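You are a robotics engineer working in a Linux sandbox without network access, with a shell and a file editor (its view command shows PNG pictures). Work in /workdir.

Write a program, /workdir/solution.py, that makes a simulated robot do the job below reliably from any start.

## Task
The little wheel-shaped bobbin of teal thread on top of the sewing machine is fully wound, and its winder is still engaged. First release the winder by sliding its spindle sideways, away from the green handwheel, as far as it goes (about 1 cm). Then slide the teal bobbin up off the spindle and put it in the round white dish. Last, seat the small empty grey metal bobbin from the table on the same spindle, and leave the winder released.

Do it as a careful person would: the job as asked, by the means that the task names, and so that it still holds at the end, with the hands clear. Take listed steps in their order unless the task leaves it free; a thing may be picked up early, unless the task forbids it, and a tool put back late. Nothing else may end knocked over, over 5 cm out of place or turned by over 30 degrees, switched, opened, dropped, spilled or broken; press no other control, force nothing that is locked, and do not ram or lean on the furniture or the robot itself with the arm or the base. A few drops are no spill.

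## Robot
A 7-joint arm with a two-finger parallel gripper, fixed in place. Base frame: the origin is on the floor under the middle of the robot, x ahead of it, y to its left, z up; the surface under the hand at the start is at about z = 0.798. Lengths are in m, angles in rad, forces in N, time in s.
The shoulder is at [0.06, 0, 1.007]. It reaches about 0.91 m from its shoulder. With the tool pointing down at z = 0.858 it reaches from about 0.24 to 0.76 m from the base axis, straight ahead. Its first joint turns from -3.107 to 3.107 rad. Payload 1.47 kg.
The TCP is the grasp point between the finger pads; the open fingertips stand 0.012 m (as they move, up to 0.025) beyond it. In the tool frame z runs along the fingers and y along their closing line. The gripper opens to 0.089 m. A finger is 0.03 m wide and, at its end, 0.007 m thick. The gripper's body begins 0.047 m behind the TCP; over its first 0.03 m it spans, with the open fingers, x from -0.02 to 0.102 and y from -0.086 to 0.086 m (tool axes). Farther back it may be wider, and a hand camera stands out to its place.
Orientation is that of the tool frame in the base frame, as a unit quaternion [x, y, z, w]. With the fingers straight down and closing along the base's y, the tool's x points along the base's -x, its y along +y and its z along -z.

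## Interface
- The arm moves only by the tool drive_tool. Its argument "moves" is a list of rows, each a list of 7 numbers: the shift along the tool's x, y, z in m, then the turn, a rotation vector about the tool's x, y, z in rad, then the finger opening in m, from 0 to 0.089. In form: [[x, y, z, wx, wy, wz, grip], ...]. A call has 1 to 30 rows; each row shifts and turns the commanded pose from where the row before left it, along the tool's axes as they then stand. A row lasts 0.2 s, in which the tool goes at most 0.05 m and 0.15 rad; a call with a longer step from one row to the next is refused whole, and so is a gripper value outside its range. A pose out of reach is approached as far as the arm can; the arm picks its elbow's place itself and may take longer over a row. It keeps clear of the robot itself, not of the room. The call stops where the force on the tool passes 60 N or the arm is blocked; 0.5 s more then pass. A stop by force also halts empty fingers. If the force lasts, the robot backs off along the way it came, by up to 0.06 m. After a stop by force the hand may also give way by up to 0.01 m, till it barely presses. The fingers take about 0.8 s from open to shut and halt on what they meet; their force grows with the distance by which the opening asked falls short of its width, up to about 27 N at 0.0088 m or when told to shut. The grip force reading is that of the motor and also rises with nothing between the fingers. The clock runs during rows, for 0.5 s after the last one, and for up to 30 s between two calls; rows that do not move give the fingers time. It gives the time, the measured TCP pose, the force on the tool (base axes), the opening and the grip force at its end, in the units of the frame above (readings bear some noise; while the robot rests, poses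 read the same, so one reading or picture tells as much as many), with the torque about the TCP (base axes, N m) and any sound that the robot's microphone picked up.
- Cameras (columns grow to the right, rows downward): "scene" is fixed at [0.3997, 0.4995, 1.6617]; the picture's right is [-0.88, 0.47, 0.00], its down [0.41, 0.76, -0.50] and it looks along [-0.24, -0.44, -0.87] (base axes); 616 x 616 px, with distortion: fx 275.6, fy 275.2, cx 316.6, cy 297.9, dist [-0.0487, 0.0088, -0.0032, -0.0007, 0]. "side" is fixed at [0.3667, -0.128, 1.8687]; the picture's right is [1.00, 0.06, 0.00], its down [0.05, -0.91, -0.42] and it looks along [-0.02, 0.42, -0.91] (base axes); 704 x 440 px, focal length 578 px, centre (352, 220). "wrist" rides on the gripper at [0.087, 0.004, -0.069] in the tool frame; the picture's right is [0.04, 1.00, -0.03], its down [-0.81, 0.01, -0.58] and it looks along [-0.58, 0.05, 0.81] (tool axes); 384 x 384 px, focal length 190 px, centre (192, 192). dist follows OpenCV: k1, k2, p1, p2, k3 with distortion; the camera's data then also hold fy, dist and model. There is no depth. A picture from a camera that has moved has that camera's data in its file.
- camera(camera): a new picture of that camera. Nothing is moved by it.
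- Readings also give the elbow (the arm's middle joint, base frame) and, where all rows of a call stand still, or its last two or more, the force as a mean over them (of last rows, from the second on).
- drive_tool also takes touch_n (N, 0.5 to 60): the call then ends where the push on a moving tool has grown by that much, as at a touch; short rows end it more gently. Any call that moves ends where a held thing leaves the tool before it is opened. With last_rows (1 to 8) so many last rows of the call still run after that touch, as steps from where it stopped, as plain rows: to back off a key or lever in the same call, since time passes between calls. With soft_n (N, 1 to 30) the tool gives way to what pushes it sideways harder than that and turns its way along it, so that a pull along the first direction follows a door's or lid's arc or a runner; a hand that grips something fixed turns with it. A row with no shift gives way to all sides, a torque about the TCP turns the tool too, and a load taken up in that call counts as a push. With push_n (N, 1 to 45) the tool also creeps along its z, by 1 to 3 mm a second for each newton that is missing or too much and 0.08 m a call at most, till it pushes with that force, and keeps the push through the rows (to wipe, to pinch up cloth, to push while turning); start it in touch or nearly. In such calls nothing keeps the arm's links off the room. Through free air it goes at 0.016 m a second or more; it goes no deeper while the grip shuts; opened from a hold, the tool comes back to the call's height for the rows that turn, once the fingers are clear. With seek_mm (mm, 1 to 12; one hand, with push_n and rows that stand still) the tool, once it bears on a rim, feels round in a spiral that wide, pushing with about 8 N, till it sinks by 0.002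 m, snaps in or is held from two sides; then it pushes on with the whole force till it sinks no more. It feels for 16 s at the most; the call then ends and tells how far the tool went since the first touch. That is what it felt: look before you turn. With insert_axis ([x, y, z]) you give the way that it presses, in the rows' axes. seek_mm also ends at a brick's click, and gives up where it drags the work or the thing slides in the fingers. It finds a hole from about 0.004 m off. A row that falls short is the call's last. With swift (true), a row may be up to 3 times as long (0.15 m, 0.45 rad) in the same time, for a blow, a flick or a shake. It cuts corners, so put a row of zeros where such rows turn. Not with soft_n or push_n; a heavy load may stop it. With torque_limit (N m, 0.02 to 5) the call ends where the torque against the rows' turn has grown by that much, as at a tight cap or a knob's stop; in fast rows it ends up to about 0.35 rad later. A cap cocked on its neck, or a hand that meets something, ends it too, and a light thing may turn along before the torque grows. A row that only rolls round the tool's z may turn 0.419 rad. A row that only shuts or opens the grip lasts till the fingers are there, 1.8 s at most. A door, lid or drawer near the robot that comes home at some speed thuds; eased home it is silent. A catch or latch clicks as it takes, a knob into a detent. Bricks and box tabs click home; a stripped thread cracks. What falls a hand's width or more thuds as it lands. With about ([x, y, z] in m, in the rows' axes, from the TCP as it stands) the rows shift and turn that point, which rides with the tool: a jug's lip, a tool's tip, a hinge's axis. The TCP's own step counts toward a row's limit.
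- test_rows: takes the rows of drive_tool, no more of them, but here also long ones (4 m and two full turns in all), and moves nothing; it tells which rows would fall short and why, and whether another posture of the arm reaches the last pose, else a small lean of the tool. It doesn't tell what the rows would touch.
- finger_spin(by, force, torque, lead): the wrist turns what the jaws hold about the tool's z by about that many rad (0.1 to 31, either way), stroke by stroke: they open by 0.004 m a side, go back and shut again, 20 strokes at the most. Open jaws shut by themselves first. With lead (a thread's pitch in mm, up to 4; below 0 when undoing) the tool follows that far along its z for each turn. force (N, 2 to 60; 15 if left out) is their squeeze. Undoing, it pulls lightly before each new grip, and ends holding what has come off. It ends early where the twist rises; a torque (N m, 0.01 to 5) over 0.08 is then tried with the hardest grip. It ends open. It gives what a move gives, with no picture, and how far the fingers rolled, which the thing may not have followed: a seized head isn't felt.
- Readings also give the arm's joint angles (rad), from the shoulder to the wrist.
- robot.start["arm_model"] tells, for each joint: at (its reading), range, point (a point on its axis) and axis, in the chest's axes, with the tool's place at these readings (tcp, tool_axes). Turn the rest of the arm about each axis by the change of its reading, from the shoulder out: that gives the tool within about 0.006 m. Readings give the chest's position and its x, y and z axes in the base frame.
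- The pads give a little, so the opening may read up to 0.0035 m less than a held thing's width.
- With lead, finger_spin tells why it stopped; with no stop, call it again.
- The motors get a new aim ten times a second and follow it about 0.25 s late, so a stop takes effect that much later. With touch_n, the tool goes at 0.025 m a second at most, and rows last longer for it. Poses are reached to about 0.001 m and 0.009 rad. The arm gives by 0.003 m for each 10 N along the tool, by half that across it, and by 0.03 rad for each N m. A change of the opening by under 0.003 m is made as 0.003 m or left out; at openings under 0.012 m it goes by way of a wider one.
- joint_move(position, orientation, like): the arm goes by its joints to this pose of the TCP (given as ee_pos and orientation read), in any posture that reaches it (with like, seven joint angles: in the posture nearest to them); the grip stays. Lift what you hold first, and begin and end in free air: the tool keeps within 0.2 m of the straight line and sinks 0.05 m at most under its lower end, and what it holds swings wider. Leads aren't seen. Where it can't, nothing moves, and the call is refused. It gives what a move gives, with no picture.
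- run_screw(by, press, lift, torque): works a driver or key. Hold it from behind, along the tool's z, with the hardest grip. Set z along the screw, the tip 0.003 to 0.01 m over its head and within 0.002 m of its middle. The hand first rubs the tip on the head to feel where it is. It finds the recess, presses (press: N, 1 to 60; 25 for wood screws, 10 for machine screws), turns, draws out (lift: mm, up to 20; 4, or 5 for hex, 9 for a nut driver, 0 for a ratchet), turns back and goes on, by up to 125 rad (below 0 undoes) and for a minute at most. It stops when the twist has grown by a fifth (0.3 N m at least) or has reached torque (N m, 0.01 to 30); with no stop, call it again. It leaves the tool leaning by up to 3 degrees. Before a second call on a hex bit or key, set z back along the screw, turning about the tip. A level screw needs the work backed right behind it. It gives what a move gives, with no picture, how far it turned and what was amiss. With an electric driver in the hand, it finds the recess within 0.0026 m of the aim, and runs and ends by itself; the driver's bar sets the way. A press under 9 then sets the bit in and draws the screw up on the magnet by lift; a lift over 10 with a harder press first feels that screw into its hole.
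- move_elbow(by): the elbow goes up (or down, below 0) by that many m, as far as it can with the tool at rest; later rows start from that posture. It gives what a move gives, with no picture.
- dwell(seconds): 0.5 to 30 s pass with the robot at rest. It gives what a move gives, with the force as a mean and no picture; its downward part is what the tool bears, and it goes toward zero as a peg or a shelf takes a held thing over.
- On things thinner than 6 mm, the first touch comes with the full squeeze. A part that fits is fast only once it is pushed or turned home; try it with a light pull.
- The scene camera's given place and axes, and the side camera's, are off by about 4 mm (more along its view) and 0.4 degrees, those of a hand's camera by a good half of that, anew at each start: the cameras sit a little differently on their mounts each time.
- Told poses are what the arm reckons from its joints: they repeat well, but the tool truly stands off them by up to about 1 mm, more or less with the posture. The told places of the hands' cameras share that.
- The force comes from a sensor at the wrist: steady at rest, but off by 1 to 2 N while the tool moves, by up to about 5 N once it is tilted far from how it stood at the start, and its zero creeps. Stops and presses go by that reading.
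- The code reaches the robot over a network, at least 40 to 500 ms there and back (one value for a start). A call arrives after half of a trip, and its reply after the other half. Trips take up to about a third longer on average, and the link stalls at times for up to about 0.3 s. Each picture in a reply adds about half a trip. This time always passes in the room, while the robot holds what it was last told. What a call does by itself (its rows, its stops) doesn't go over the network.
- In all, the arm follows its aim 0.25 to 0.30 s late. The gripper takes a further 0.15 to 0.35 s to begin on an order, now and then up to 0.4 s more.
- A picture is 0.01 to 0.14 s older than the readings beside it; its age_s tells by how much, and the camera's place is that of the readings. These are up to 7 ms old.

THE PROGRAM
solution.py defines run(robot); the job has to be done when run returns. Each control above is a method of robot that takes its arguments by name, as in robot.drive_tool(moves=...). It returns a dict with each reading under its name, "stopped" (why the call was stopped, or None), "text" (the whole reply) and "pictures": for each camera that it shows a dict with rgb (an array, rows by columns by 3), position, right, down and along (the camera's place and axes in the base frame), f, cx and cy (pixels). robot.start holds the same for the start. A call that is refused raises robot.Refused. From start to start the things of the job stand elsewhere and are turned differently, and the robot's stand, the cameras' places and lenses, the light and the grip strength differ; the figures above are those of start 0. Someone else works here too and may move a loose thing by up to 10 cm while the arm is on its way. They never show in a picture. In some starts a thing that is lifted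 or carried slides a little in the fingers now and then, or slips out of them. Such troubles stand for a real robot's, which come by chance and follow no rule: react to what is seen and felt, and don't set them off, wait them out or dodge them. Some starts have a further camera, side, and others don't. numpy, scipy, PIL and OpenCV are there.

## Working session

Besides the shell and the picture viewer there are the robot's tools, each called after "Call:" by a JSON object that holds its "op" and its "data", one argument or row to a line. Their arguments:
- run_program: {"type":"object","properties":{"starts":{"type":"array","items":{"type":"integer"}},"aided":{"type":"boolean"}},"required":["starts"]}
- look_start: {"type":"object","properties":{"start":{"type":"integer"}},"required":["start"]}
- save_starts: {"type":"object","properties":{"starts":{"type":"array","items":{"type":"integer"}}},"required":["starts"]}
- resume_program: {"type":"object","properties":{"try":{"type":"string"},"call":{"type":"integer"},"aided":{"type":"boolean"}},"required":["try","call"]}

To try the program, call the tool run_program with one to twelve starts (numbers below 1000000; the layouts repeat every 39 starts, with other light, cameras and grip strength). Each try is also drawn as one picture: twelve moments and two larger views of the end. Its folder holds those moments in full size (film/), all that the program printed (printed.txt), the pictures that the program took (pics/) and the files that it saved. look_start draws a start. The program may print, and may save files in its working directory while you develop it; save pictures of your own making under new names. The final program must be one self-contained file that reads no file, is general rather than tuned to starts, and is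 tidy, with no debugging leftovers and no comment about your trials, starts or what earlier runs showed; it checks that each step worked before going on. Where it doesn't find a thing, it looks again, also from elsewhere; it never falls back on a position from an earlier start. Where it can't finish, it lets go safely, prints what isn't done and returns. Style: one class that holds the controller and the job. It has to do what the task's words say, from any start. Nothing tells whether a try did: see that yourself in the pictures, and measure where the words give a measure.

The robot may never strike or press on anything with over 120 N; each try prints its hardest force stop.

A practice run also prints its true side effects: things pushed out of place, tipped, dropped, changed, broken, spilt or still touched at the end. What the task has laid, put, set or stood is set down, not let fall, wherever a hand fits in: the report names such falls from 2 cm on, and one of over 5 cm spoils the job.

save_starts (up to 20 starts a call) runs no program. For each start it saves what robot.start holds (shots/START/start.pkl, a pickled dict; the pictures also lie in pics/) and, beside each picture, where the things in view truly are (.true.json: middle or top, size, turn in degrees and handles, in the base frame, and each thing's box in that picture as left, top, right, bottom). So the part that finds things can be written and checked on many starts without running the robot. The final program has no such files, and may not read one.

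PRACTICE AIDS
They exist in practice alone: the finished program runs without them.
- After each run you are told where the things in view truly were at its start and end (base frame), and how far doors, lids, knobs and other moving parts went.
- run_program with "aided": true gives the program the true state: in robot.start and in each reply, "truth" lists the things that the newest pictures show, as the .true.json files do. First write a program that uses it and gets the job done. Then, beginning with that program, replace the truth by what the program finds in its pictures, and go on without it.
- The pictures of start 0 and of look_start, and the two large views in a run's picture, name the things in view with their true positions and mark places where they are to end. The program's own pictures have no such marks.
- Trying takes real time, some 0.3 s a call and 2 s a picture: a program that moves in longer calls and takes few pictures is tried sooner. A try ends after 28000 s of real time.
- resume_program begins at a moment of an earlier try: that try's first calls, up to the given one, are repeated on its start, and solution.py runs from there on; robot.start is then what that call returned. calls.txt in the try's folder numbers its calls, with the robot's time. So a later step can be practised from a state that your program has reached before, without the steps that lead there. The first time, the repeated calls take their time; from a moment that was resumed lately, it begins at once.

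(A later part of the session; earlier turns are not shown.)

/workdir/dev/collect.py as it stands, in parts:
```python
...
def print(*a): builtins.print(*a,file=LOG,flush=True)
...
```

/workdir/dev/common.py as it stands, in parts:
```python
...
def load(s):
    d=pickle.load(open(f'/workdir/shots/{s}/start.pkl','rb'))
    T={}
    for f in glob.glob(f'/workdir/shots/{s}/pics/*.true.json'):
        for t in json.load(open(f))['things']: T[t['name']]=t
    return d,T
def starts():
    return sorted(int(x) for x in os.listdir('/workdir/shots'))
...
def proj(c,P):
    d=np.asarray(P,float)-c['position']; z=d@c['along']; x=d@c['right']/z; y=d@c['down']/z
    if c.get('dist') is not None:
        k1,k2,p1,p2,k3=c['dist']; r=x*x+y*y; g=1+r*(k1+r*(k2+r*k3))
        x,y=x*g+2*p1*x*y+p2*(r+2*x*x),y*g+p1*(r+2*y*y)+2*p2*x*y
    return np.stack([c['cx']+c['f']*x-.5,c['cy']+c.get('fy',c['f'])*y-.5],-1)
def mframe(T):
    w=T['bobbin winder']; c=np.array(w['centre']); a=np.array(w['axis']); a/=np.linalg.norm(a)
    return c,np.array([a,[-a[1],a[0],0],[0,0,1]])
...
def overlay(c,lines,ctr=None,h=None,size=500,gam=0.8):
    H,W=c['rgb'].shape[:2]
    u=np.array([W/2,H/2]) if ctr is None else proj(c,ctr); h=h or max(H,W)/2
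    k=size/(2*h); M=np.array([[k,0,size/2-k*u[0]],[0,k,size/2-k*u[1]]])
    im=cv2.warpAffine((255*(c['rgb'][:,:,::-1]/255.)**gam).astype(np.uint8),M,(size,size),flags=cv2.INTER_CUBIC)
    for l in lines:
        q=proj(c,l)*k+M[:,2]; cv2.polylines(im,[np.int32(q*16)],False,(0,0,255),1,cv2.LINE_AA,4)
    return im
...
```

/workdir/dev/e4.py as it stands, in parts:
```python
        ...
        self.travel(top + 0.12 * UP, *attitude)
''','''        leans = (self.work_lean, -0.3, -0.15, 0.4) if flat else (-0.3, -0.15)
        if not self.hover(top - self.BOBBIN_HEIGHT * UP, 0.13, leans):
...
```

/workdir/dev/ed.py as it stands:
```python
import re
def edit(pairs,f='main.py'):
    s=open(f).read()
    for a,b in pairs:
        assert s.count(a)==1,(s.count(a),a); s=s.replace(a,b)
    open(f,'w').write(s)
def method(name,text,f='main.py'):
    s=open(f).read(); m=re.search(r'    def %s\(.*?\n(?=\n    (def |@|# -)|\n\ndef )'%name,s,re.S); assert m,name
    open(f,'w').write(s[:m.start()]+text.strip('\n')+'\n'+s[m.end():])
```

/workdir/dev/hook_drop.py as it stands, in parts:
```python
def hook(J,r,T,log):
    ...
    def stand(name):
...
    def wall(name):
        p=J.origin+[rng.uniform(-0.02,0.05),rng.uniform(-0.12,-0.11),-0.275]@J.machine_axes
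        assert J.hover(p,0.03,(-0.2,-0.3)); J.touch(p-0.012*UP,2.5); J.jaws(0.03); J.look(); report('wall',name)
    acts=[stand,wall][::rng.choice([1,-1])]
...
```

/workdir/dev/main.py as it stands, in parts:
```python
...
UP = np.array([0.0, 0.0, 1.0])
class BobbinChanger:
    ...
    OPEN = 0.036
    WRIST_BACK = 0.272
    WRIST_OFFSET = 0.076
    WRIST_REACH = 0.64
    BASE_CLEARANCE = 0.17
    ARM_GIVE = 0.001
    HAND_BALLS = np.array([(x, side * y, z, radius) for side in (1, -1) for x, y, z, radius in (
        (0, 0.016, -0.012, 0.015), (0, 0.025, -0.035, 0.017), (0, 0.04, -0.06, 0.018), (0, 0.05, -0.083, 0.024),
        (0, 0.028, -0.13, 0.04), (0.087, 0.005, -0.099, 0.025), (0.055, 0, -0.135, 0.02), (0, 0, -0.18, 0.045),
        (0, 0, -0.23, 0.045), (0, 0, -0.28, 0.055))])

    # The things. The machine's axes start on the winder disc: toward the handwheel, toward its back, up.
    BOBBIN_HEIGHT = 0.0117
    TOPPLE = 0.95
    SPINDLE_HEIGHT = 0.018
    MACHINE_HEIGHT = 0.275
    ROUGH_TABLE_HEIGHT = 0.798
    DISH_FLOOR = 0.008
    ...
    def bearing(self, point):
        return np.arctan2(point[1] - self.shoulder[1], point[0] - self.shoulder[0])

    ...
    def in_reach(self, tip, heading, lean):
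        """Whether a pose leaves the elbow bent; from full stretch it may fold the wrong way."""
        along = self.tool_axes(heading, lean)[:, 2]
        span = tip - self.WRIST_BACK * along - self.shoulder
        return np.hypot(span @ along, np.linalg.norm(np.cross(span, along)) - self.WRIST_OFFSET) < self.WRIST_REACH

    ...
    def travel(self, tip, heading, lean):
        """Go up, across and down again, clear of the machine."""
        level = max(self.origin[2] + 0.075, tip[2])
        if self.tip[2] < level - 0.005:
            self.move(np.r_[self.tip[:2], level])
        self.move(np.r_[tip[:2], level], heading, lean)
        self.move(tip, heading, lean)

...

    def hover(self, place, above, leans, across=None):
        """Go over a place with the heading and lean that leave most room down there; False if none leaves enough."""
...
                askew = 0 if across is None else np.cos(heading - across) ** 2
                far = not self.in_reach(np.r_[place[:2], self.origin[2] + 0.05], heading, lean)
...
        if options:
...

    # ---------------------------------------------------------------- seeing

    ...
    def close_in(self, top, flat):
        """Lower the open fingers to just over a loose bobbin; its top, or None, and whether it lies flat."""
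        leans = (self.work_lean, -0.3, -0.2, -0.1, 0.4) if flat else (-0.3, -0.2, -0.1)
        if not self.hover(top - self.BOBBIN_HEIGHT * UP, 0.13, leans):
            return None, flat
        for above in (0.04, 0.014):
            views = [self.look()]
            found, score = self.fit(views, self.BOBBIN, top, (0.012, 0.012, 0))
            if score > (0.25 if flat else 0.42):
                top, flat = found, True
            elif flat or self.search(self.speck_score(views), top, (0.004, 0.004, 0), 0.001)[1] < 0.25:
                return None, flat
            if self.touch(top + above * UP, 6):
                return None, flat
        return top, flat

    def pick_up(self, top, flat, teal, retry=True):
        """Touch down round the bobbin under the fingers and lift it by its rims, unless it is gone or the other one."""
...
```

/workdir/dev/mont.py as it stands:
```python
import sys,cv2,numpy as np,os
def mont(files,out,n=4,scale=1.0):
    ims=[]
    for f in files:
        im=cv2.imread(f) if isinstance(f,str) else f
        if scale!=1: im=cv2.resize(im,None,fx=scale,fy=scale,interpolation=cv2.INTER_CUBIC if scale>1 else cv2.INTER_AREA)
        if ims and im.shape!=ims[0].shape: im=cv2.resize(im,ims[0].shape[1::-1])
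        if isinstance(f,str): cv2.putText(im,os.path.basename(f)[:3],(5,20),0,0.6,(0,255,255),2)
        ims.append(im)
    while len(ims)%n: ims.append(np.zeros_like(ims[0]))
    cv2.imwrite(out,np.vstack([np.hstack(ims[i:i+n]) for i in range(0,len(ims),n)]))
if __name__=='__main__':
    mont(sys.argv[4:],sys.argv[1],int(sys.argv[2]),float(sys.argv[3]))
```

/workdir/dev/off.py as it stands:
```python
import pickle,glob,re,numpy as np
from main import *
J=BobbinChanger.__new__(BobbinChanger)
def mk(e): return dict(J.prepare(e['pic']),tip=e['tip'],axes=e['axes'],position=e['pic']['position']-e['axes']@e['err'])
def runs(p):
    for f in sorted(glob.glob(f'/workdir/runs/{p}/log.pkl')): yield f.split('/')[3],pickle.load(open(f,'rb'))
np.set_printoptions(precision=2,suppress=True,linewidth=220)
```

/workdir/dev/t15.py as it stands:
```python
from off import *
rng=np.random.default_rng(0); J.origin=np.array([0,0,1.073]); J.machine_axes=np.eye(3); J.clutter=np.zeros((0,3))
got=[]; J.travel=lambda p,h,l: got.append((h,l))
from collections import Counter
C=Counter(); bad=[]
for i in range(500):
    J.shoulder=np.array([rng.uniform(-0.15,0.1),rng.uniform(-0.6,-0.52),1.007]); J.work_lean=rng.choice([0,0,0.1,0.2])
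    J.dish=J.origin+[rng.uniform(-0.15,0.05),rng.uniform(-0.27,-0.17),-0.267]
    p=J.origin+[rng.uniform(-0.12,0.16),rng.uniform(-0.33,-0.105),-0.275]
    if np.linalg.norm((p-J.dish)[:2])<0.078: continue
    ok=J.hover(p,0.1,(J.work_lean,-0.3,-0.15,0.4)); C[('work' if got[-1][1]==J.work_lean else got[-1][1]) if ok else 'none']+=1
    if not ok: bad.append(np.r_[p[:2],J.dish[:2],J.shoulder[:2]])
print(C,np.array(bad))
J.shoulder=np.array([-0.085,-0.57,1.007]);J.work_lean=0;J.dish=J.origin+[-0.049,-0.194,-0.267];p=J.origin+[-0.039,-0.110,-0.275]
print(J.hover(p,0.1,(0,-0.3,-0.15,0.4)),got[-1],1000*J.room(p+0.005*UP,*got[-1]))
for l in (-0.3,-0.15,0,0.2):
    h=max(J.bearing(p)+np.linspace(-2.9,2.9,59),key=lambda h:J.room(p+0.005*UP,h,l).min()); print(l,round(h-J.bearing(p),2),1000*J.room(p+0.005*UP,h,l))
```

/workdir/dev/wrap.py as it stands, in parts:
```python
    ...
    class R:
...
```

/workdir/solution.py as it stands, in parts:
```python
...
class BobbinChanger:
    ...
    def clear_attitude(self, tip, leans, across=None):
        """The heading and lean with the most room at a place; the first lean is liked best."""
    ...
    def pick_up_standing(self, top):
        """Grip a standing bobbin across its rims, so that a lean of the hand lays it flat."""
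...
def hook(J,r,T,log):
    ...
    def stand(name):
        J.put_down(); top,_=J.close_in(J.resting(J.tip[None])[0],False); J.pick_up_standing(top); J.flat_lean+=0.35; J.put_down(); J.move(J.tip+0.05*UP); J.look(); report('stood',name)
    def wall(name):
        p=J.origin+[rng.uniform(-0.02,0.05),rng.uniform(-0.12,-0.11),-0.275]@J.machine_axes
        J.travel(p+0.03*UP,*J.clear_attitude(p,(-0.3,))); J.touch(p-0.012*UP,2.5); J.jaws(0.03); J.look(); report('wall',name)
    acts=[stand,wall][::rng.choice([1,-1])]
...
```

```bash
cd /workdir/dev && python3 - <<'EOF'
from ed import *
method('hover','''
    def hover(self, place, above, leans, across=None):
        """Go over a place with the heading and lean that leave most room down there; False if none leaves enough."""
        options = []
        for turn, lean in product(np.linspace(-2.9, 2.9, 59), leans):
            heading = self.bearing(place) + turn
            room = self.room(place + 0.005 * UP, heading, lean)
            if room.min() > -0.002:
                crowded = np.sum(np.maximum(1 - room / 0.02, 0) ** 2)
                askew = 0 if across is None else np.cos(heading - across) ** 2
                far = not self.in_reach(np.r_[place[:2], self.origin[2] + 0.05], heading, lean)
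                options.append((crowded + askew + 0.3 * far + 0.5 * (lean != leans[0]) + 0.02 * abs(turn), heading, lean))
        if options:
            self.travel(place + above * UP, *min(options)[1:])
        return bool(options)
''')
edit([("(self.work_lean, -0.3, -0.15, 0.4) if flat else (-0.3, -0.15)","(self.work_lean, -0.3, -0.2, -0.1, 0.4) if flat else (-0.3, -0.2, -0.1)")])
edit([("J.pick_up_standing(top);","J.pick_up(top,False,True);"),("J.travel(p+0.03*UP,*J.clear_attitude(p,(-0.3,)));","assert J.hover(p,0.03,(-0.2,-0.3));")],'hook_drop.py')
EOF
python3 t15.py | head -2; cat main.py wrap.py hook_drop.py > ../solution.py
```

```text
Counter({'work': 293, -0.3: 62, -0.15: 10, 0.4: 6}) []
True (np.float64(-1.4288723256962654), -0.15) [  7.51  35.27   0.27 102.7  168.72   1.3  945.  ]
```

Call:
{"op": "run_program", "data": {
  "starts": [44,41,61],
  "aided": true
}}

```text
start 44: the program ran to its end; ended at 732 s after 347 calls; force stops 0; side effects: none; picture: runs/022_start44/film.png
truly, at the start (base frame, m): bobbin winder middle [0.627, -0.095, 1.077], slid to 0.012 (shut 0.0, open 0.012); bobbin middle [0.627, -0.095, 1.09], turned -91.0 degrees; sorting dish top [0.433, -0.041, 0.809], turned 59.0 degrees; empty bobbin middle [0.458, -0.199, 0.808], turned -98.0 degrees; bobbin winder spindle top [0.627, -0.095, 1.077], turned -91.0 degrees; stitch length dial middle [0.558, -0.084, 1.01], turned to -30.0 degrees (shut -90.0, open 90.0); handwheel middle [0.629, -0.16, 1.017], turned to -0.0 degrees (shut 0.0, open 360.0)
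truly, at the end (base frame, m): bobbin winder middle [0.628, -0.083, 1.077], slid to 0.0 (shut 0.0, open 0.012); bobbin middle [0.434, -0.042, 0.815], turned 135.0 degrees; sorting dish top [0.433, -0.041, 0.809], turned 59.0 degrees; empty bobbin middle [0.628, -0.083, 1.083], turned -108.0 degrees; bobbin winder spindle top [0.628, -0.083, 1.077], turned -91.0 degrees; stitch length dial middle [0.558, -0.084, 1.01], turned to -30.0 degrees (shut -90.0, open 90.0); spool of thread middle [0.654, -0.003, 1.104], turned -91.0 degrees; handwheel middle [0.629, -0.16, 1.017], turned to 0.0 degrees (shut 0.0, open 360.0); sewing machine power key middle [0.561, -0.115, 0.924], slid to -0.0 (shut 0.0, open 0.003); sew key middle [0.562, -0.053, 0.924], slid to -0.0 (shut 0.0, open 0.003); sewing machine middle [0.63, 0.047, 0.965], turned -91.0 degrees
truly, parts that move: bobbin winder slides from 0 (shut) to 12 (open) mm: 12 at the start, -0 to 12 on the way, 0 at the end; stitch length dial turns from -90 (shut) to 90 (open) degrees: -30 at the start, -30 to -30 on the way, -30 at the end; handwheel turns from 0 (shut) to 360 (open) degrees: -0 at the start, -0 to -0 on the way, 0 at the end; sew key slides from 0 (shut) to 3 (open) mm: -0 at the start, -0 to -0 on the way, -0 at the end; reverse key slides from 0 (shut) to 3 (open) mm: -0 at the start, -0 to -0 on the way, -0 at the end; presser foot lever turns from 0 (shut) to 50 (open) degrees: -0 at the start, -0 to -0 on the way, -0 at the end; sewing machine power key slides from 0 (shut) to 3 (open) mm: -0 at the start, -0 to -0 on the way, -0 at the end; presser foot slides from 0 (shut) to 13 (open) mm: -0 at the start, -0 to -0 on the way, -0 at the end
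stood bobbin [-169. -277. -264.] tilt 90
wall empty bobbin [  36. -117. -268.] tilt 0

start 41: the program crashed; ended at 383 s after 196 calls; force stops 0; side effects: bobbin empty tipped; picture: runs/022_start41/film.png
truly, at the start (base frame, m): bobbin winder middle [0.53, 0.37, 1.07], slid to 0.012 (shut 0.0, open 0.012); bobbin middle [0.53, 0.37, 1.083], turned -46.0 degrees; sorting dish top [0.283, 0.3, 0.802], turned 32.0 degrees; empty bobbin middle [0.416, 0.202, 0.801], turned 178.0 degrees; bobbin winder spindle top [0.53, 0.37, 1.07], turned -46.0 degrees; stitch length dial middle [0.473, 0.329, 1.003], turned to -30.0 degrees (shut -90.0, open 90.0); spool of thread middle [0.485, 0.454, 1.097], turned -46.0 degrees; handwheel middle [0.578, 0.325, 1.01], turned to -0.0 degrees (shut 0.0, open 360.0); take-up lever middle [0.33, 0.523, 1.051], slid to 0.0001 (shut 0.0, open 0.05); reverse key middle [0.475, 0.333, 0.917], slid to -0.0 (shut 0.0, open 0.003); sew key middle [0.454, 0.354, 0.917], slid to -0.0 (shut 0.0, open 0.003); sewing machine power key middle [0.497, 0.309, 0.917], slid to -0.0 (shut 0.0, open 0.003); sewing machine middle [0.433, 0.473, 0.958], turned -46.0 degrees
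truly, at the end (base frame, m): bobbin winder middle [0.522, 0.379, 1.07], slid to 0.0 (shut 0.0, open 0.012); bobbin middle [0.284, 0.303, 0.808], turned 103.0 degrees; sorting dish top [0.283, 0.301, 0.802], turned 32.0 degrees; empty bobbin middle [0.496, 0.216, 0.801], turned 47.0 degrees; bobbin winder spindle top [0.522, 0.379, 1.07], turned -46.0 degrees; sewing machine power key middle [0.497, 0.309, 0.917], slid to -0.0 (shut 0.0, open 0.003); reverse key middle [0.475, 0.333, 0.917], slid to -0.0 (shut 0.0, open 0.003); stitch length dial middle [0.473, 0.329, 1.003], turned to -29.0 degrees (shut -90.0, open 90.0); sew key middle [0.454, 0.354, 0.917], slid to -0.0 (shut 0.0, open 0.003); felt dusting block middle [0.448, 0.097, 0.808], turned -1.0 degrees; handwheel middle [0.578, 0.325, 1.01], turned to -0.0 degrees (shut 0.0, open 360.0); sorting dish middle [0.283, 0.301, 0.813], turned 32.0 degrees; sewing machine middle [0.433, 0.473, 0.958], turned -46.0 degrees; bobbin tray middle [0.659, 0.315, 0.803], turned 44.0 degrees; spool of thread middle [0.485, 0.454, 1.097], turned -46.0 degrees; take-up lever middle [0.33, 0.523, 1.051], slid to 0.0001 (shut 0.0, open 0.05)
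truly, parts that move: bobbin winder slides from 0 (shut) to 12 (open) mm: 12 at the start, -0 to 12 on the way, 0 at the end; stitch length dial turns from -90 (shut) to 90 (open) degrees: -30 at the start, -30 to -29 on the way, -29 at the end; handwheel turns from 0 (shut) to 360 (open) degrees: -0 at the start, -0 to -0 on the way, -0 at the end; take-up lever slides from 0 (shut) to 50 (open) mm: 0.1 at the start, 0.1 to 0.1 on the way, 0.1 at the end; reverse key slides from 0 (shut) to 3 (open) mm: -0 at the start, -0 to -0 on the way, -0 at the end; sew key slides from 0 (shut) to 3 (open) mm: -0 at the start, -0 to -0 on the way, -0 at the end; sewing machine power key slides from 0 (shut) to 3 (open) mm: -0 at the start, -0 to -0 on the way, -0 at the end; bobbin cover slides from 0 (shut) to 38 (open) mm: 0 at the start, 0 to 0 on the way, 0 at the end
wall bobbin [   1. -116. -269.] tilt 0
Traceback (most recent call last):
  File "solution.py", line 776, in run
    try: J.run()
         ~~~~~^^
  File "solution.py", line 711, in run
    steps[0][0]()
    ~~~~~~~~~~~^^
  File "solution.py", line 761, in f
    try: v=g(*a,**k)
           ~^^^^^^^^
  File "solution.py", line 683, in seat_empty_bobbin
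    if self.holding() and self.thread_on_spindle():
                          ~~~~~~~~~~~~~~~~~~~~~~^^
  File "solution.py", line 799, in thread2
    done.add('e'); acts[1]('empty bobbin')
                   ~~~~~~~^^^^^^^^^^^^^^^^
  File "solution.py", line 789, in stand
    J.put_down(); top,_=J.close_in(J.resting(J.tip[None])[0],False); J.pick_up(top,False,True); J.flat_lean+=0.35; J.put_down(); J.move(J.tip+0.05*UP); J.look(); report('stood',name)
                                                                     ~~~~~~~~~^^^^^^^^^^^^^^^^
  File "solution.py", line 761, in f
    try: v=g(*a,**k)
           ~^^^^^^^^
  File "solution.py", line 538, in pick_up
    if self.touch(top - 0.022 * UP, 2.5) and self.tip[2] < top[2] - 0.003:
                  ~~~~^~~~~~~~~~~~
TypeError: unsupported operand type(s) for -: 'NoneType' and 'float'

start 61: the program ran to its end; ended at 585 s after 292 calls; force stops 0; side effects: the hand isn't clear of bobbin winder; picture: runs/022_start61/film.png
truly, at the start (base frame, m): bobbin winder middle [0.067, 0.657, 1.07], slid to 0.012 (shut 0.0, open 0.012); bobbin middle [0.067, 0.657, 1.082], turned 5.0 degrees; sorting dish top [0.002, 0.434, 0.803], turned -120.0 degrees; empty bobbin middle [0.228, 0.477, 0.801], turned 100.0 degrees; bobbin winder spindle top [0.067, 0.657, 1.07], turned 5.0 degrees; stitch length dial middle [0.063, 0.586, 1.003], turned to -30.0 degrees (shut -90.0, open 90.0); spool of thread middle [-0.027, 0.674, 1.096], turned 5.0 degrees; handwheel middle [0.132, 0.665, 1.01], turned to -0.0 degrees (shut 0.0, open 360.0); sewing machine power key middle [0.093, 0.592, 0.917], slid to -0.0 (shut 0.0, open 0.003); reverse key middle [0.062, 0.59, 0.917], slid to -0.0 (shut 0.0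, open 0.003); sew key middle [0.032, 0.587, 0.917], slid to -0.0 (shut 0.0, open 0.003)
truly, at the end (base frame, m): bobbin winder middle [0.055, 0.656, 1.07], slid to 0.0003 (shut 0.0, open 0.012); bobbin middle [0.001, 0.431, 0.808], turned -45.0 degrees; sorting dish top [0.002, 0.434, 0.803], turned -120.0 degrees; empty bobbin middle [0.055, 0.656, 1.075], turned 59.0 degrees; bobbin winder spindle top [0.055, 0.656, 1.07], turned 5.0 degrees; spool of thread middle [-0.027, 0.674, 1.096], turned 5.0 degrees; stitch length dial middle [0.063, 0.586, 1.003], turned to -30.0 degrees (shut -90.0, open 90.0); handwheel middle [0.131, 0.665, 1.01], turned to -0.0 degrees (shut 0.0, open 360.0); sewing machine middle [-0.075, 0.645, 0.958], turned 5.0 degrees; bobbin tray middle [0.19, 0.722, 0.803], turned 95.0 degrees; sorting dish middle [0.002, 0.434, 0.814], turned -120.0 degrees; sewing machine cord middle [0.11, 0.888, 0.805]; felt dusting block middle [0.192, 0.395, 0.808], turned 41.0 degrees; sewing machine plug middle [0.14, 1.012, 0.88], turned 5.0 degrees
truly, parts that move: bobbin winder slides from 0 (shut) to 12 (open) mm: 12 at the start, -0 to 12 on the way, 0.3 at the end; stitch length dial turns from -90 (shut) to 90 (open) degrees: -30 at the start, -30 to -30 on the way, -30 at the end; handwheel turns from 0 (shut) to 360 (open) degrees: -0 at the start, -0 to -0 on the way, -0 at the end; sewing machine power key slides from 0 (shut) to 3 (open) mm: -0 at the start, -0 to -0 on the way, -0 at the end; reverse key slides from 0 (shut) to 3 (open) mm: -0 at the start, -0 to -0 on the way, -0 at the end; sew key slides from 0 (shut) to 3 (open) mm: -0 at the start, -0 to -0 on the way, -0 at the end; bobbin cover slides from 0 (shut) to 38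 (open) mm: 0 at the start, 0 to 0 on the way, 0 at the end; top right chest drawer slides from 0 (shut) to 433 (open) mm: 0 at the start, 0 to 0 on the way, 0 at the end
stood bobbin [  54. -185. -265.] tilt 90
wall empty bobbin [  48. -112. -270.] tilt 0
Stopped: the empty bobbin did not go home. Not done: seat the empty bobbin on the released winder.
The hand is not clear: the arm was stopped on its way (stopped in row 3: the held thing left the tool; the commanded pose is now the measured one).
```

```bash
cd /workdir/runs && echo == 61; grep -A200 ">thread_on" 022_start61/log.txt | tail -n 36 | grep -v "^ *[<>][a-z_]*  None" | cut -c1-150; echo == 41; grep -E "heading|STOP|TEXT|>put_down|HOOK" 022_start41/log.txt | cut -c1-140 | tail -n 26; awk '/drive/{split($0,a,"F \\["); split(a[2],b,"[],]"); if (b[1]^2+b[2]^2+b[3]^2>4 && $0!~/STOP/) print}' 022_start41/log.txt | cut -c1-140 | tail -n 4; grep PIC 022_start41/log.txt | tail -n 4
```

```text
== 61
   PIC 77 ('b', 'm[ -83.8 -220.  -262. ]', 0) ('e', 'm[-11.   -0.1  38. ]', 0) 0.0
   <search ['find_disc'] m[-12.3  -0.3  -1.6] SCORE 0.48
  <find_disc  m[-12.3  -0.3  -1.6]
  >look_at_held
   PIC 78 ('b', 'm[ -83.8 -220.  -262. ]', 0) ('e', 'm[-11.   -0.1  38. ]', 0) 0.0
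   <search ['look_at_held'] [ 1.3 -0.1 -7.4] SCORE 0.47
  <look_at_held  [-0.1 -0.  -4.2] held [ 1.3 -0.1 -7.4]
  drive t=535 m[-12.6  -0.4  26.2] err [-0.4 -0.2 -0.5] F [-0.1, -0.4, 0.3] q4 0.878 op 0.0203  
  drive t=537 m[-12.7  -0.5  26.2] err [-0.3 -0.1 -0.3] F [-0.2, -0.2, 0.1] q4 0.876 op 0.0203  
  drive t=538 m[-12.1  -0.4  26.7] err [ 0.3 -0.   0.3] F [-0.1, -0.2, -0.1] q4 0.841 op 0.0203  
  drive t=542 m[-12.4   0.5  17.8] err [-0.1  0.7 15.2] F [-0.1, 0.0, 0.8] q4 0.909 op 0.0203 3 STOP
  drive t=543 m[-12.6  -0.1  17.8] err [-0.2  6.4  0. ] F [-0.2, 0.4, 0.0] q4 0.918 op 0.0203 4 STOP
  drive t=544 m[-12.5  -0.1  17.8] err [-0.1 -0.7  0. ] F [-1.5, -0.6, 0.0] q4 0.915 op 0.0203  
  drive t=547 m[-12.1   0.   15.6] err [ 0.3 -0.5 27.7] F [-1.1, 0.3, 0.8] q4 0.958 op 0.0203 10 STOP
 <thread_on_spindle  True
 >press_down
  jaws 0.03 0.0296 [0.0, -0.3, 0.2]
  drive t=550 m[-11.4   0.4  32.6] err [ 0.8  0.5 -0.3] F [-0.1, -0.1, -0.1] q4 0.798 op 0.0296  
  jaws 0.0125 0.0125 [0.0, -0.3, -0.1]
  drive t=552 m[-11.5   0.1  30.7] err [ 0.7  0.2 -0.2] F [-0.2, -0.3, 0.1] q4 0.817 op 0.0125  
  drive t=554 m[-12.5   0.2  30.6] err [-0.6  0.3 -0.2] F [0.1, -0.2, 0.0] q4 0.852 op 0.0125  
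  drive t=555 m[-11.4   0.1  31. ] err [0.9 0.  0.3] F [0.1, -0.3, 0.0] q4 0.815 op 0.0125  
  drive t=556 m[-12.1  -0.   30.8] err [-0.3 -0.  -0.1] F [0.0, -0.4, -0.1] q4 0.819 op 0.0125  
  >push_home m[-12.2  -0.1  10.9] [   -0.    -0. -1000.] 0.0025 .
   drive t=560 m[-12.5  -0.5  23.6] err [-0.4 -0.5 28.2] F [0.2, -1.2, 1.3] q4 0.93 op 0.0125 10 STOP
   drive t=564 m[-12.5  -1.   21.9] err [ 0.  -0.5 32.5] F [0.1, -1.2, 1.2] q4 0.939 op 0.0125 16 STOP
   drive t=569 m[-12.5   0.9  13.8] err [-0.   1.9 38.4] F [0.3, -2.1, 3.0] q4 1.03 op 0.0125 30 STOP
   drive t=575 m[-12.6   1.5  13.6] err [-0.   0.5 50.2] F [0.5, -4.5, 6.0] q4 1.091 op 0.0117 42 STOP
   drive t=583 m[-15.    4.4 -40.3] err [-2.4  2.9  6.3] F [-1.3, 0.0, 13.3] q4 1.182 op 0.0877 52 
  <push_home  False
>withdraw
 >put_down
 TEXT stopped in row 3: the held thing left the tool; the commanded pose is now the measured one []
 drive t=584 m[-13.6   3.1  23.7] err [  1.4  -1.3 -51.9] F [0.0, -0.4, 0.3] q4 0.995 op 0.0121  STOP
END t 584.5 cpu 17 lean 0.19
== 41
   drive t=30 m[-12.2   3.1   4.8] err [13.3 -0.4 -0. ] F [0.9, -0.9, 0.1] q4 1.086 op 0.0205 6 STOP
   drive t=33 m[-12.3   3.1   4.8] err [16.1  0.   0. ] F [0.7, -0.9, 0.1] q4 1.093 op 0.0205 9 STOP
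  drive t=35 m[-12.4   3.1   5.3] err [ -0.1  -0.  -23.5] F [-1.1, -1.1, -0.1] q4 1.093 op 0.0205 8 STOP
 heading -2.9/-0.20/15 167 [0.251, 0.096, 0.382, 2.368, 0.038, 0.496, 2.848]
 drive t=73 m[  -2.9 -116.4 -271.3] err [-0.1  0.3 15.5] F [0.1, 0.1, -0.2] q4 2.381 op 0.0201 2.5 STOP
 HOOK done
   heading -2.9/-0.30/14 156 [0.143, -0.15, 0.471, 2.337, 0.244, 0.66, 2.688]
   drive t=137 m[  -2.2 -116.4 -270.6] err [ 0.7 -0.4 14.5] F [0.1, 0.1, 0.1] q4 2.473 op 0.0361 2.5 STOP
  >put_down
   heading 0.0/-0.30/27 162 [0.382, -0.016, 0.147, 2.328, 0.002, 1.133, -0.003]
   drive t=165 m[  22.5 -259.3 -269.9] err [ 0.1 -0.3 16.9] F [-0.3, -0.4, 0.4] q4 2.368 op 0.0201 2.5 STOP
   heading -0.4/0.05/21 157 [0.288, -0.225, 0.229, 2.334, 0.038, 0.979, 0.37]
   drive t=208 m[  42.  -196.8 -274.5] err [-0.9  1.2 10.6] F [-0.3, -0.2, 0.2] q4 2.496 op 0.0361 2.5 STOP
   heading 0.0/0.05/35 157 [0.312, -0.468, 0.201, 2.541, 0.108, 1.018, -0.094]
   heading -2.0/0.05/19 158 [-0.145, -0.14, 0.524, 2.218, 0.024, 1.063, 1.986]
   drive t=268 m[ 102.9 -204.9 -274.2] err [ 0.6  0.9 10.9] F [-0.6, -0.5, 0.3] q4 2.381 op 0.0361 2.5 STOP
  heading 0.0/0.05/18 168 [0.499, -0.384, 0.394, 2.428, 0.169, 1.023, -0.145]
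  drive t=307 m[-122.2 -223.9 -266.6] err [-0.6  0.9 12.2] F [-0.4, -0.2, 0.3] q4 2.611 op 0.0205 2.5 STOP
   heading -0.4/0.05/21 159 [0.223, -0.225, 0.29, 2.332, 0.052, 0.979, 0.36]
   drive t=347 m[  41.5 -197.9 -274.3] err [-1.3  0.2 10.8] F [0.0, -0.3, 0.1] q4 2.498 op 0.0361 2.5 STOP
 >put_down
  TEXT stopped in row 9: the held thing left the tool; the commanded pose is now the measured one []
  drive t=365 m[  63.7 -179.7 -161. ] err [-0.8  0.3 63.8] F [-0.1, -0.2, 0.0] q4 2.285 op 0.0  STOP
  heading -0.4/0.05/20 171 [0.159, -0.017, 0.326, 2.375, -0.016, 0.737, 0.421]
  drive t=374 m[  64.5 -179.6 -274.4] err [-0.   0.4 12.4] F [-0.4, -0.2, 0.1] q4 2.41 op 0.0 2.5 STOP
  heading -1.3/-0.30/22 171 [0.087, -0.002, 0.241, 2.094, 0.297, 1.196, 1.021]
  drive t=36 m[-12.9   3.1   5.7] err [-0.5  0.  -3.6] F [-0.7, -1.2, -5.7] q4 1.07 op 0.0205  
   PIC 52 ('b', 'm[-121.8 -224.  -262. ]', 0) ('e', 'm[  41.7 -197.9 -269. ]', 0) 0.0
    PIC 53 ('b', 'm[-121.8 -224.  -262. ]', 0) ('e', 'm[   4.4 -241.1   52. ]', 15) 0.0
    PIC 54 ('b', 'm[-121.8 -224.  -262. ]', 0) ('e', 'm[-115.2 -237.3   50. ]', 14) 0.0
  PIC 55 ('b', 'm[-121.8 -224.  -262. ]', 0) ('e', 'm[  87.7 -131.1 -269. ]', 180) 0.0
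```

```bash
cd /workdir/runs && ls 022_start61/film; tail -n 12 022_start61/calls.txt | tr '\n' ';'; cd ../dev; python3 - <<'EOF'
from off import *
import common
from mont import mont
ims=[]
for n,L in runs('022_start44'):
    c,M=common.mframe(L[1]['T'])
    lines=[c+np.array([[-0.035,b,-0.067],[0.015,b,-0.067]])@M for b in(-0.07,-0.085,-0.1)]
    E=[]
    for i,e in enumerate(L):
        p=M@(e['pic']['position']-c); d=c+np.array([-0.01,-0.08,-0.067])@M; u=common.proj(e['pic'],d)
        if p[1]<-0.055 and np.all((u>30)&(u<350)) and (d-e['pic']['position'])@e['pic']['along']>0: E.append((abs(p[1]+0.085),i,p))
    for _,i,p in sorted(E,key=lambda x:x[0])[:2]:
        print(i,p); e=L[i]; ims.append(common.overlay(dict(e['pic'],position=mk(e)['position']),lines,d,190*0.07/np.linalg.norm(d-e['pic']['position']),400))
F=sorted(glob.glob('../runs/022_start61/film/*.png')); print(F[-3:],cv2.imread(F[-1]).shape)
ims+= [cv2.resize(cv2.imread(f),(400,400)) for f in F[-2:]]
mont(ims,'a.png',4,1)
EOF
```

```text
00_0s.png
01_23s.png
02_57s.png
03_85s.png
04_110s.png
05_140s.png
06_190s.png
07_239s.png
08_300s.png
09_379s.png
10_498s.png
11_585s.png
281 549.7 s drive_tool;282 551.2 s drive_tool;283 552.5 s drive_tool;284 553.7 s drive_tool;285 555.0 s drive_tool;286 556.3 s drive_tool;287 560.0 s drive_tool;288 563.7 s drive_tool;289 569.4 s drive_tool;290 575.4 s drive_tool;291 582.8 s drive_tool;292 584.5 s drive_tool;0 [-0.08 -0.06  0.32]
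['../runs/022_start61/film/09_379s.png', '../runs/022_start61/film/10_498s.png', '../runs/022_start61/film/11_585s.png'] (400, 640, 3)
```

View /workdir/dev/a.png

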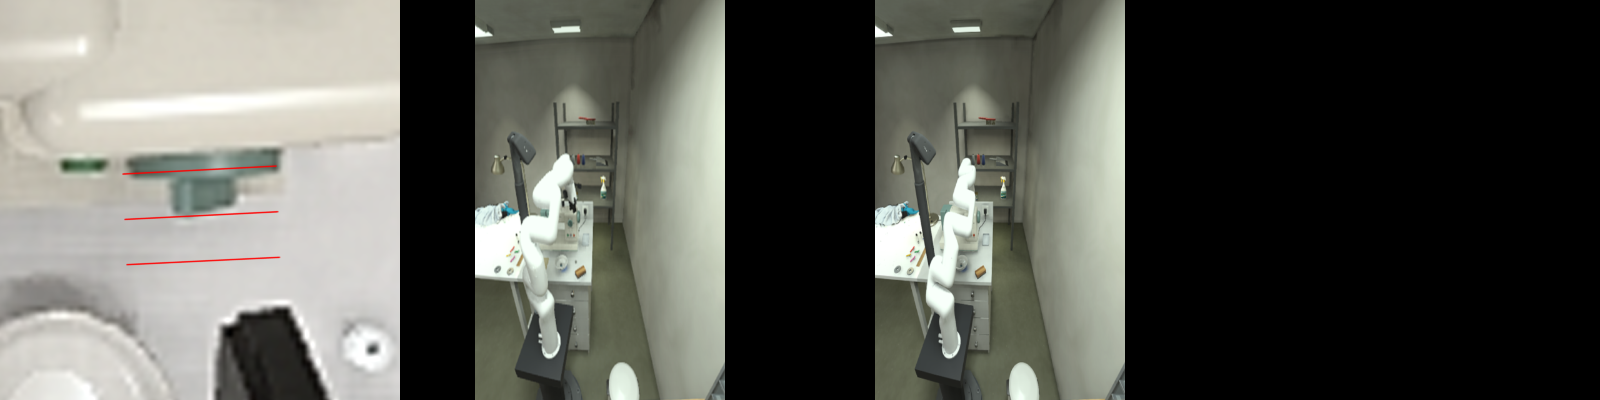

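```bash
cd /workdir/dev; python3 - <<'EOF'
from off import *
import common
for n,L in runs('022_start41'):
    c,M=common.mframe(L[1]['T']); last=None
    for i,e in enumerate(L):
        d=e['T']['stitch length dial']
        if last is None or d is not last: print((i,e['tag'][:5],d['now']),end=' ')
        last=d
EOF
cat > ../solution.py <<'EOF'
import numpy as np, cv2
from scipy.spatial.transform import Rotation
def run(robot):
    S=[robot.start]; ims=[]
    def go(v,n,g,**k):
        A=Rotation.from_quat(S[0]['orientation']).as_matrix()
        S[0]=o=robot.drive_tool(moves=[list(A.T@np.array(v)/n)+[0,0,0,g]]*n,**k)
        print(k,np.round(1000*(np.array(o['ee_pos'])-p0),1),o['force'],o['torque'],o['opening'],o['finger_force'],(o['stopped'] or '')[:30])
    def pic(): ims.append(robot.camera(camera='wrist')['pictures']['wrist']['rgb'][:,:,::-1])
    p0=np.array(S[0]['ee_pos']); pic()
    for d in (0.01,0.01,0.01):
        go([0,0,-d],10,0.0125); pic()
    cv2.imwrite('strip.png',np.hstack(ims))
EOF
```

```text
(0, 'find_', -30.0) (1, 'find_', -30.0) (2, 'find_', -30.0) (3, 'find_', -30.0) (4, 'find_', -30.0) (5, 'find_', -30.0) (6, 'find_', -30.0) (7, 'surve', -30.0) (8, 'surve', -30.0) (9, 'store', -29.0) (10, 'store', -29.0) (11, 'seen_', -29.0) (12, 'seen_', -29.0) (13, 'surve', -29.0) (14, 'surve', -29.0) (15, 'surve', -29.0) (16, 'surve', -29.0) (17, 'close', -29.0) (18, 'close', -29.0) (19, 'pick_', -29.0) (20, 'pick_', -29.0) (21, 'surve', -29.0) (22, 'surve', -29.0) (23, 'surve', -29.0) (24, 'surve', -29.0) (25, 'surve', -29.0) (26, 'surve', -29.0) (27, 'close', -29.0) (28, 'close', -29.0) (29, 'pick_', -29.0) (30, 'surve', -29.0) (31, 'surve', -29.0) (32, 'close', -29.0) (33, 'close', -29.0) (34, 'surve', -29.0) (35, 'surve', -29.0) (36, 'close', -29.0) (37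, 'close', -29.0) (38, 'pick_', -29.0) (39, 'pick_', -29.0) (40, 'surve', -29.0) (41, 'surve', -29.0) (42, 'lay_i', -29.0) (43, 'lay_i', -29.0) (44, 'lay_i', -29.0) (45, 'seen_', -29.0) (46, 'seen_', -29.0) (47, 'surve', -29.0) (48, 'surve', -29.0) (49, 'close', -29.0) (50, 'close', -29.0) (51, 'pick_', -29.0) (52, 'pick_', -29.0) (53, 'surve', -29.0) (54, 'surve', -29.0) (55, 'close', -29.0) 
```

Call:
{"op": "resume_program", "data": {
  "try": "022_start61",
  "call": 289
}}

```text
start 61: the program ran to its end; ended at 579 s after 7 calls; force stops 0; side effects: bobbin empty is still touched; picture: runs/023_start61/film.png
truly, at the start (base frame, m): bobbin winder middle [0.067, 0.657, 1.07], slid to 0.012 (shut 0.0, open 0.012); bobbin middle [0.067, 0.657, 1.082], turned 5.0 degrees; sorting dish top [0.002, 0.434, 0.803], turned -120.0 degrees; empty bobbin middle [0.228, 0.477, 0.801], turned 100.0 degrees; bobbin winder spindle top [0.067, 0.657, 1.07], turned 5.0 degrees; stitch length dial middle [0.063, 0.586, 1.003], turned to -30.0 degrees (shut -90.0, open 90.0); spool of thread middle [-0.027, 0.674, 1.096], turned 5.0 degrees; handwheel middle [0.132, 0.665, 1.01], turned to -0.0 degrees (shut 0.0, open 360.0); sewing machine power key middle [0.093, 0.592, 0.917], slid to -0.0 (shut 0.0, open 0.003); reverse key middle [0.062, 0.59, 0.917], slid to -0.0 (shut 0.0, open 0.003); sew key middle [0.032, 0.587, 0.917], slid to -0.0 (shut 0.0, open 0.003)
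truly, at the end (base frame, m): bobbin winder middle [0.055, 0.656, 1.07], slid to -0.0 (shut 0.0, open 0.012); bobbin middle [0.001, 0.431, 0.808], turned -45.0 degrees; sorting dish top [0.002, 0.434, 0.803], turned -120.0 degrees; empty bobbin middle [0.055, 0.656, 1.076], turned 58.0 degrees; bobbin winder spindle top [0.055, 0.656, 1.07], turned 5.0 degrees; spool of thread middle [-0.027, 0.674, 1.096], turned 5.0 degrees; stitch length dial middle [0.063, 0.586, 1.003], turned to -30.0 degrees (shut -90.0, open 90.0); handwheel middle [0.131, 0.665, 1.01], turned to -0.0 degrees (shut 0.0, open 360.0); sewing machine middle [-0.075, 0.645, 0.958], turned 5.0 degrees; bobbin tray middle [0.19, 0.722, 0.803], turned 95.0 degrees; sorting dish middle [0.002, 0.434, 0.814], turned -120.0 degrees; sewing machine cord middle [0.11, 0.888, 0.805]; felt dusting block middle [0.192, 0.395, 0.808], turned 41.0 degrees; sewing machine plug middle [0.14, 1.012, 0.88], turned 5.0 degrees
truly, parts that move: bobbin winder slides from 0 (shut) to 12 (open) mm: 12 at the start, -0 to 12 on the way, -0 at the end; stitch length dial turns from -90 (shut) to 90 (open) degrees: -30 at the start, -30 to -30 on the way, -30 at the end; handwheel turns from 0 (shut) to 360 (open) degrees: -0 at the start, -0 to -0 on the way, -0 at the end; sewing machine power key slides from 0 (shut) to 3 (open) mm: -0 at the start, -0 to -0 on the way, -0 at the end; reverse key slides from 0 (shut) to 3 (open) mm: -0 at the start, -0 to -0 on the way, -0 at the end; sew key slides from 0 (shut) to 3 (open) mm: -0 at the start, -0 to -0 on the way, -0 at the end; top right chest drawer slides from 0 (shut) to 433 (open) mm: 0 at the start, 0 to 0 on the way, 0 at the end
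{} [ 0.  -0.2 -0.4] [0.6, -3.6, 13.5] [-0.06, -0.04, 0.01] 0.0125 0.1 
{} [-0.2 -0.6 -0.6] [1.2, -4.9, 24.6] [-0.12, -0.09, -0.01] 0.0129 1.1 
{} [-0.2 -0.4 -2.7] [0.8, -7.9, 33.4] [-0.13, -0.02, -0.11] 0.0257 7.5
```

```bash
cd /workdir/dev; python3 - <<'EOF'
from off import *
import common
s=cv2.imread('../runs/023_start61/strip.png')
top=np.hstack([cv2.resize(s[130:384,i*384+65:i*384+319],(380,380),interpolation=cv2.INTER_CUBIC) for i in range(4)])
top=(255*(top/255.)**0.55).astype(np.uint8)
ims=[]
for st in common.starts():
    d,T=common.load(st); A=Rotation.from_quat(d['orientation']).as_matrix(); c=np.array(d['ee_pos'])-0.11*A[:,2]
    for k,p in d['pictures'].items():
        if k!='wrist':
            v=c-p['position']; u=common.proj(p,c); H,W=p['rgb'].shape[:2]
            if 60<u[0]<W-60 and 60<u[1]<H-60: ims.append((-abs(v@A[:,1])/np.linalg.norm(v),common.overlay(p,[],c,p['f']*0.16/(v@p['along']),380)))
ims=[i for _,i in sorted(ims,key=lambda x:x[0])[:4]]
cv2.imwrite('a.png',np.vstack([top,np.hstack(ims)]))
EOF
```

```text
(no output)
```

View /workdir/dev/a.png

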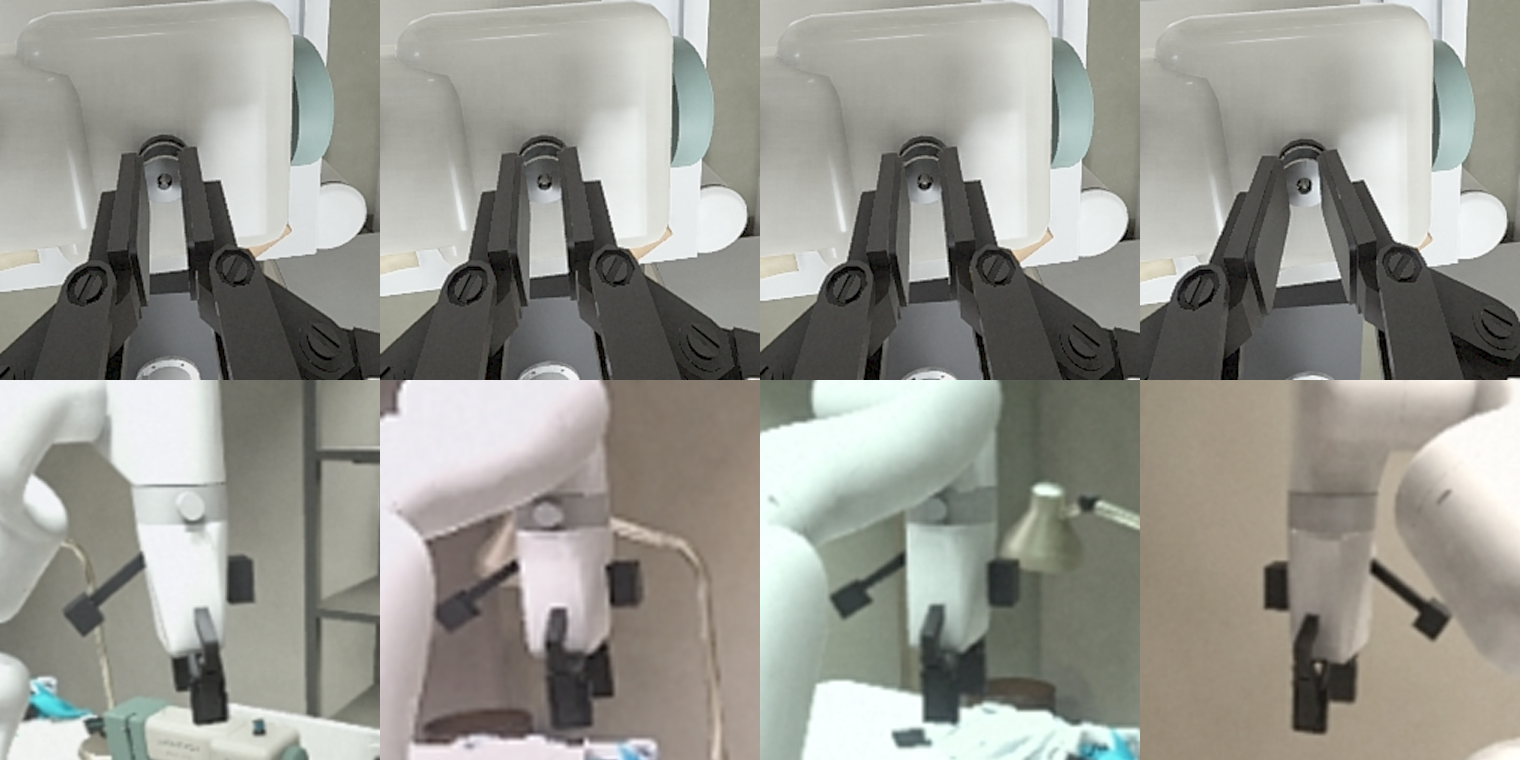

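```bash
cd /workdir/dev; python3 - <<'EOF'
from ed import *
edit([('''(0.055, 0, -0.135, 0.02), (0, 0, -0.18, 0.045),
        (0, 0, -0.23, 0.045), (0, 0, -0.28, 0.055))])''','''(0.055, 0, -0.135, 0.02), (-0.045, 0.008, -0.127, 0.027),
        (0, 0, -0.18, 0.045), (0, 0.04, -0.19, 0.017), (0, 0, -0.23, 0.045), (0, 0, -0.28, 0.055))])''')])
EOF
cat > ../solution.py <<'EOF'
import numpy as np, cv2
from scipy.spatial.transform import Rotation as R
def run(robot):
    S=[robot.start]; A0=R.from_quat(S[0]['orientation']).as_matrix(); t0=np.array(S[0]['ee_pos'])+0.025*A0[:,2]
    ahead=A0[:,0]*[1,1,0]; ahead/=np.linalg.norm(ahead); U=np.array([0,0,1.]); t0=t0-0.001*ahead
    def go(v,n,g,w=(0,0,0),**k):
        A=R.from_quat(S[0]['orientation']).as_matrix(); rows=[]
        for i in range(n): rows.append(list(A.T@np.array(v)/n)+list(np.array(w)/n)+[g]); A=A@R.from_rotvec(np.array(w)/n).as_matrix()
        S[0]=o=robot.drive_tool(moves=rows,**k); return o
    def to(t,A1,g,n=8):
        A=R.from_quat(S[0]['orientation']).as_matrix(); go(t-0.025*A1[:,2]-S[0]['ee_pos'],n,g,R.from_matrix(A.T@A1).as_rotvec())
    go([0,0,0.02],3,0.0125); print('shut force',go([0,0,0],6,0)['finger_force'])
    for lean,g,g2 in ((0.19,0.0125,0.0125),(0.19,0.009,0.009),(0.19,0.016,0.016),(0.19,0.016,0.012),(0.19,0.016,0.009),(0.6,0.0125,0.0125),(0.9,0.0125,0.0125)):
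        A=A0@R.from_rotvec([0,lean-0.19,0]).as_matrix(); t=t0+(0.0125*A[:,0]-0.002*U if lean>0.3 else 0)
        go([0,0,0],4,0.03); to(t+0.02*U,A,g); to(t+0.004*U,A,g); to(t+0.001*U,A,g,3); out=[]; gg=g
        for i in range(10):
            o=go([0,0,-0.006],3,gg); out.append('%.0f/%.1f/%.0f'%(o['force'][2],1000*o['opening'],o['finger_force']))
            if o['force'][2]>18: gg=g2
            if o['force'][2]>50 or o['opening']>0.024 or o['stopped']: break
        print(lean,g,g2,*out,o['force'])
        to(t+0.02*U,A,gg)
EOF
```

```text
(no output)
```

Call:
{"op": "resume_program", "data": {
  "try": "022_start61",
  "call": 289
}}

```text
start 61: the program ran to its end; ended at 712 s after 86 calls; force stops 0; side effects: the hand isn't clear of bobbin winder; picture: runs/024_start61/film.png
truly, at the start (base frame, m): bobbin winder middle [0.067, 0.657, 1.07], slid to 0.012 (shut 0.0, open 0.012); bobbin middle [0.067, 0.657, 1.082], turned 5.0 degrees; sorting dish top [0.002, 0.434, 0.803], turned -120.0 degrees; empty bobbin middle [0.228, 0.477, 0.801], turned 100.0 degrees; bobbin winder spindle top [0.067, 0.657, 1.07], turned 5.0 degrees; stitch length dial middle [0.063, 0.586, 1.003], turned to -30.0 degrees (shut -90.0, open 90.0); spool of thread middle [-0.027, 0.674, 1.096], turned 5.0 degrees; handwheel middle [0.132, 0.665, 1.01], turned to -0.0 degrees (shut 0.0, open 360.0); sewing machine power key middle [0.093, 0.592, 0.917], slid to -0.0 (shut 0.0, open 0.003); reverse key middle [0.062, 0.59, 0.917], slid to -0.0 (shut 0.0, open 0.003); sew key middle [0.032, 0.587, 0.917], slid to -0.0 (shut 0.0, open 0.003)
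truly, at the end (base frame, m): bobbin winder middle [0.055, 0.656, 1.07], slid to 0.0 (shut 0.0, open 0.012); bobbin middle [0.001, 0.431, 0.808], turned -45.0 degrees; sorting dish top [0.002, 0.434, 0.803], turned -120.0 degrees; empty bobbin middle [0.055, 0.656, 1.075], turned 57.0 degrees; bobbin winder spindle top [0.055, 0.656, 1.07], turned 5.0 degrees; spool of thread middle [-0.027, 0.674, 1.096], turned 5.0 degrees; stitch length dial middle [0.063, 0.586, 1.003], turned to -30.0 degrees (shut -90.0, open 90.0); handwheel middle [0.131, 0.665, 1.01], turned to -0.0 degrees (shut 0.0, open 360.0); sewing machine middle [-0.075, 0.645, 0.958], turned 5.0 degrees; bobbin tray middle [0.19, 0.722, 0.803], turned 95.0 degrees; sorting dish middle [0.002, 0.434, 0.814], turned -120.0 degrees; sewing machine cord middle [0.11, 0.888, 0.805]; felt dusting block middle [0.192, 0.395, 0.808], turned 41.0 degrees; sewing machine plug middle [0.14, 1.012, 0.88], turned 5.0 degrees
truly, parts that move: bobbin winder slides from 0 (shut) to 12 (open) mm: 12 at the start, 0 to 12 on the way, 0 at the end; stitch length dial turns from -90 (shut) to 90 (open) degrees: -30 at the start, -30 to -30 on the way, -30 at the end; handwheel turns from 0 (shut) to 360 (open) degrees: -0 at the start, -0 to -0 on the way, -0 at the end; sewing machine power key slides from 0 (shut) to 3 (open) mm: -0 at the start, -0 to -0 on the way, -0 at the end; reverse key slides from 0 (shut) to 3 (open) mm: -0 at the start, -0 to -0 on the way, -0 at the end; sew key slides from 0 (shut) to 3 (open) mm: -0 at the start, -0 to -0 on the way, -0 at the end
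shut force 22.0
0.19 0.0125 0.0125 5/12.1/0 11/12.1/0 18/12.1/0 25/12.5/1 30/12.5/2 36/12.9/3 42/13.3/4 6/7.0/2 [-0.2, -2.2, 5.5]
0.19 0.009 0.009 6/9.0/0 11/9.0/0 18/9.0/0 24/9.4/0 30/9.4/1 36/9.4/1 43/9.7/2 3/4.7/4 [0.7, -3.8, 3.1]
0.19 0.016 0.016 4/16.0/1 11/16.4/1 16/17.2/2 26/16.0/23 30/15.2/8 36/13.7/4 42/14.0/5 4/28.1/0 [-0.8, -2.2, 4.3]
0.19 0.016 0.012 5/15.6/0 11/16.4/1 17/16.8/2 19/30.0/9 [4.0, 0.8, 18.6]
0.19 0.016 0.009 4/16.4/0 11/16.8/1 19/5.5/8 24/8.6/0 30/9.0/2 37/9.4/2 4/4.3/6 [0.0, -3.4, 4.1]
0.6 0.0125 0.0125 8/12.1/0 14/12.1/0 20/12.1/0 26/12.1/0 32/12.5/1 38/12.5/2 2/12.1/0 [0.8, -0.3, 2.3]
0.9 0.0125 0.0125 9/12.1/0 15/12.5/1 22/12.5/2 26/12.5/2 33/12.9/2 39/12.9/3 5/12.1/0 [0.8, -1.6, 4.6]
```

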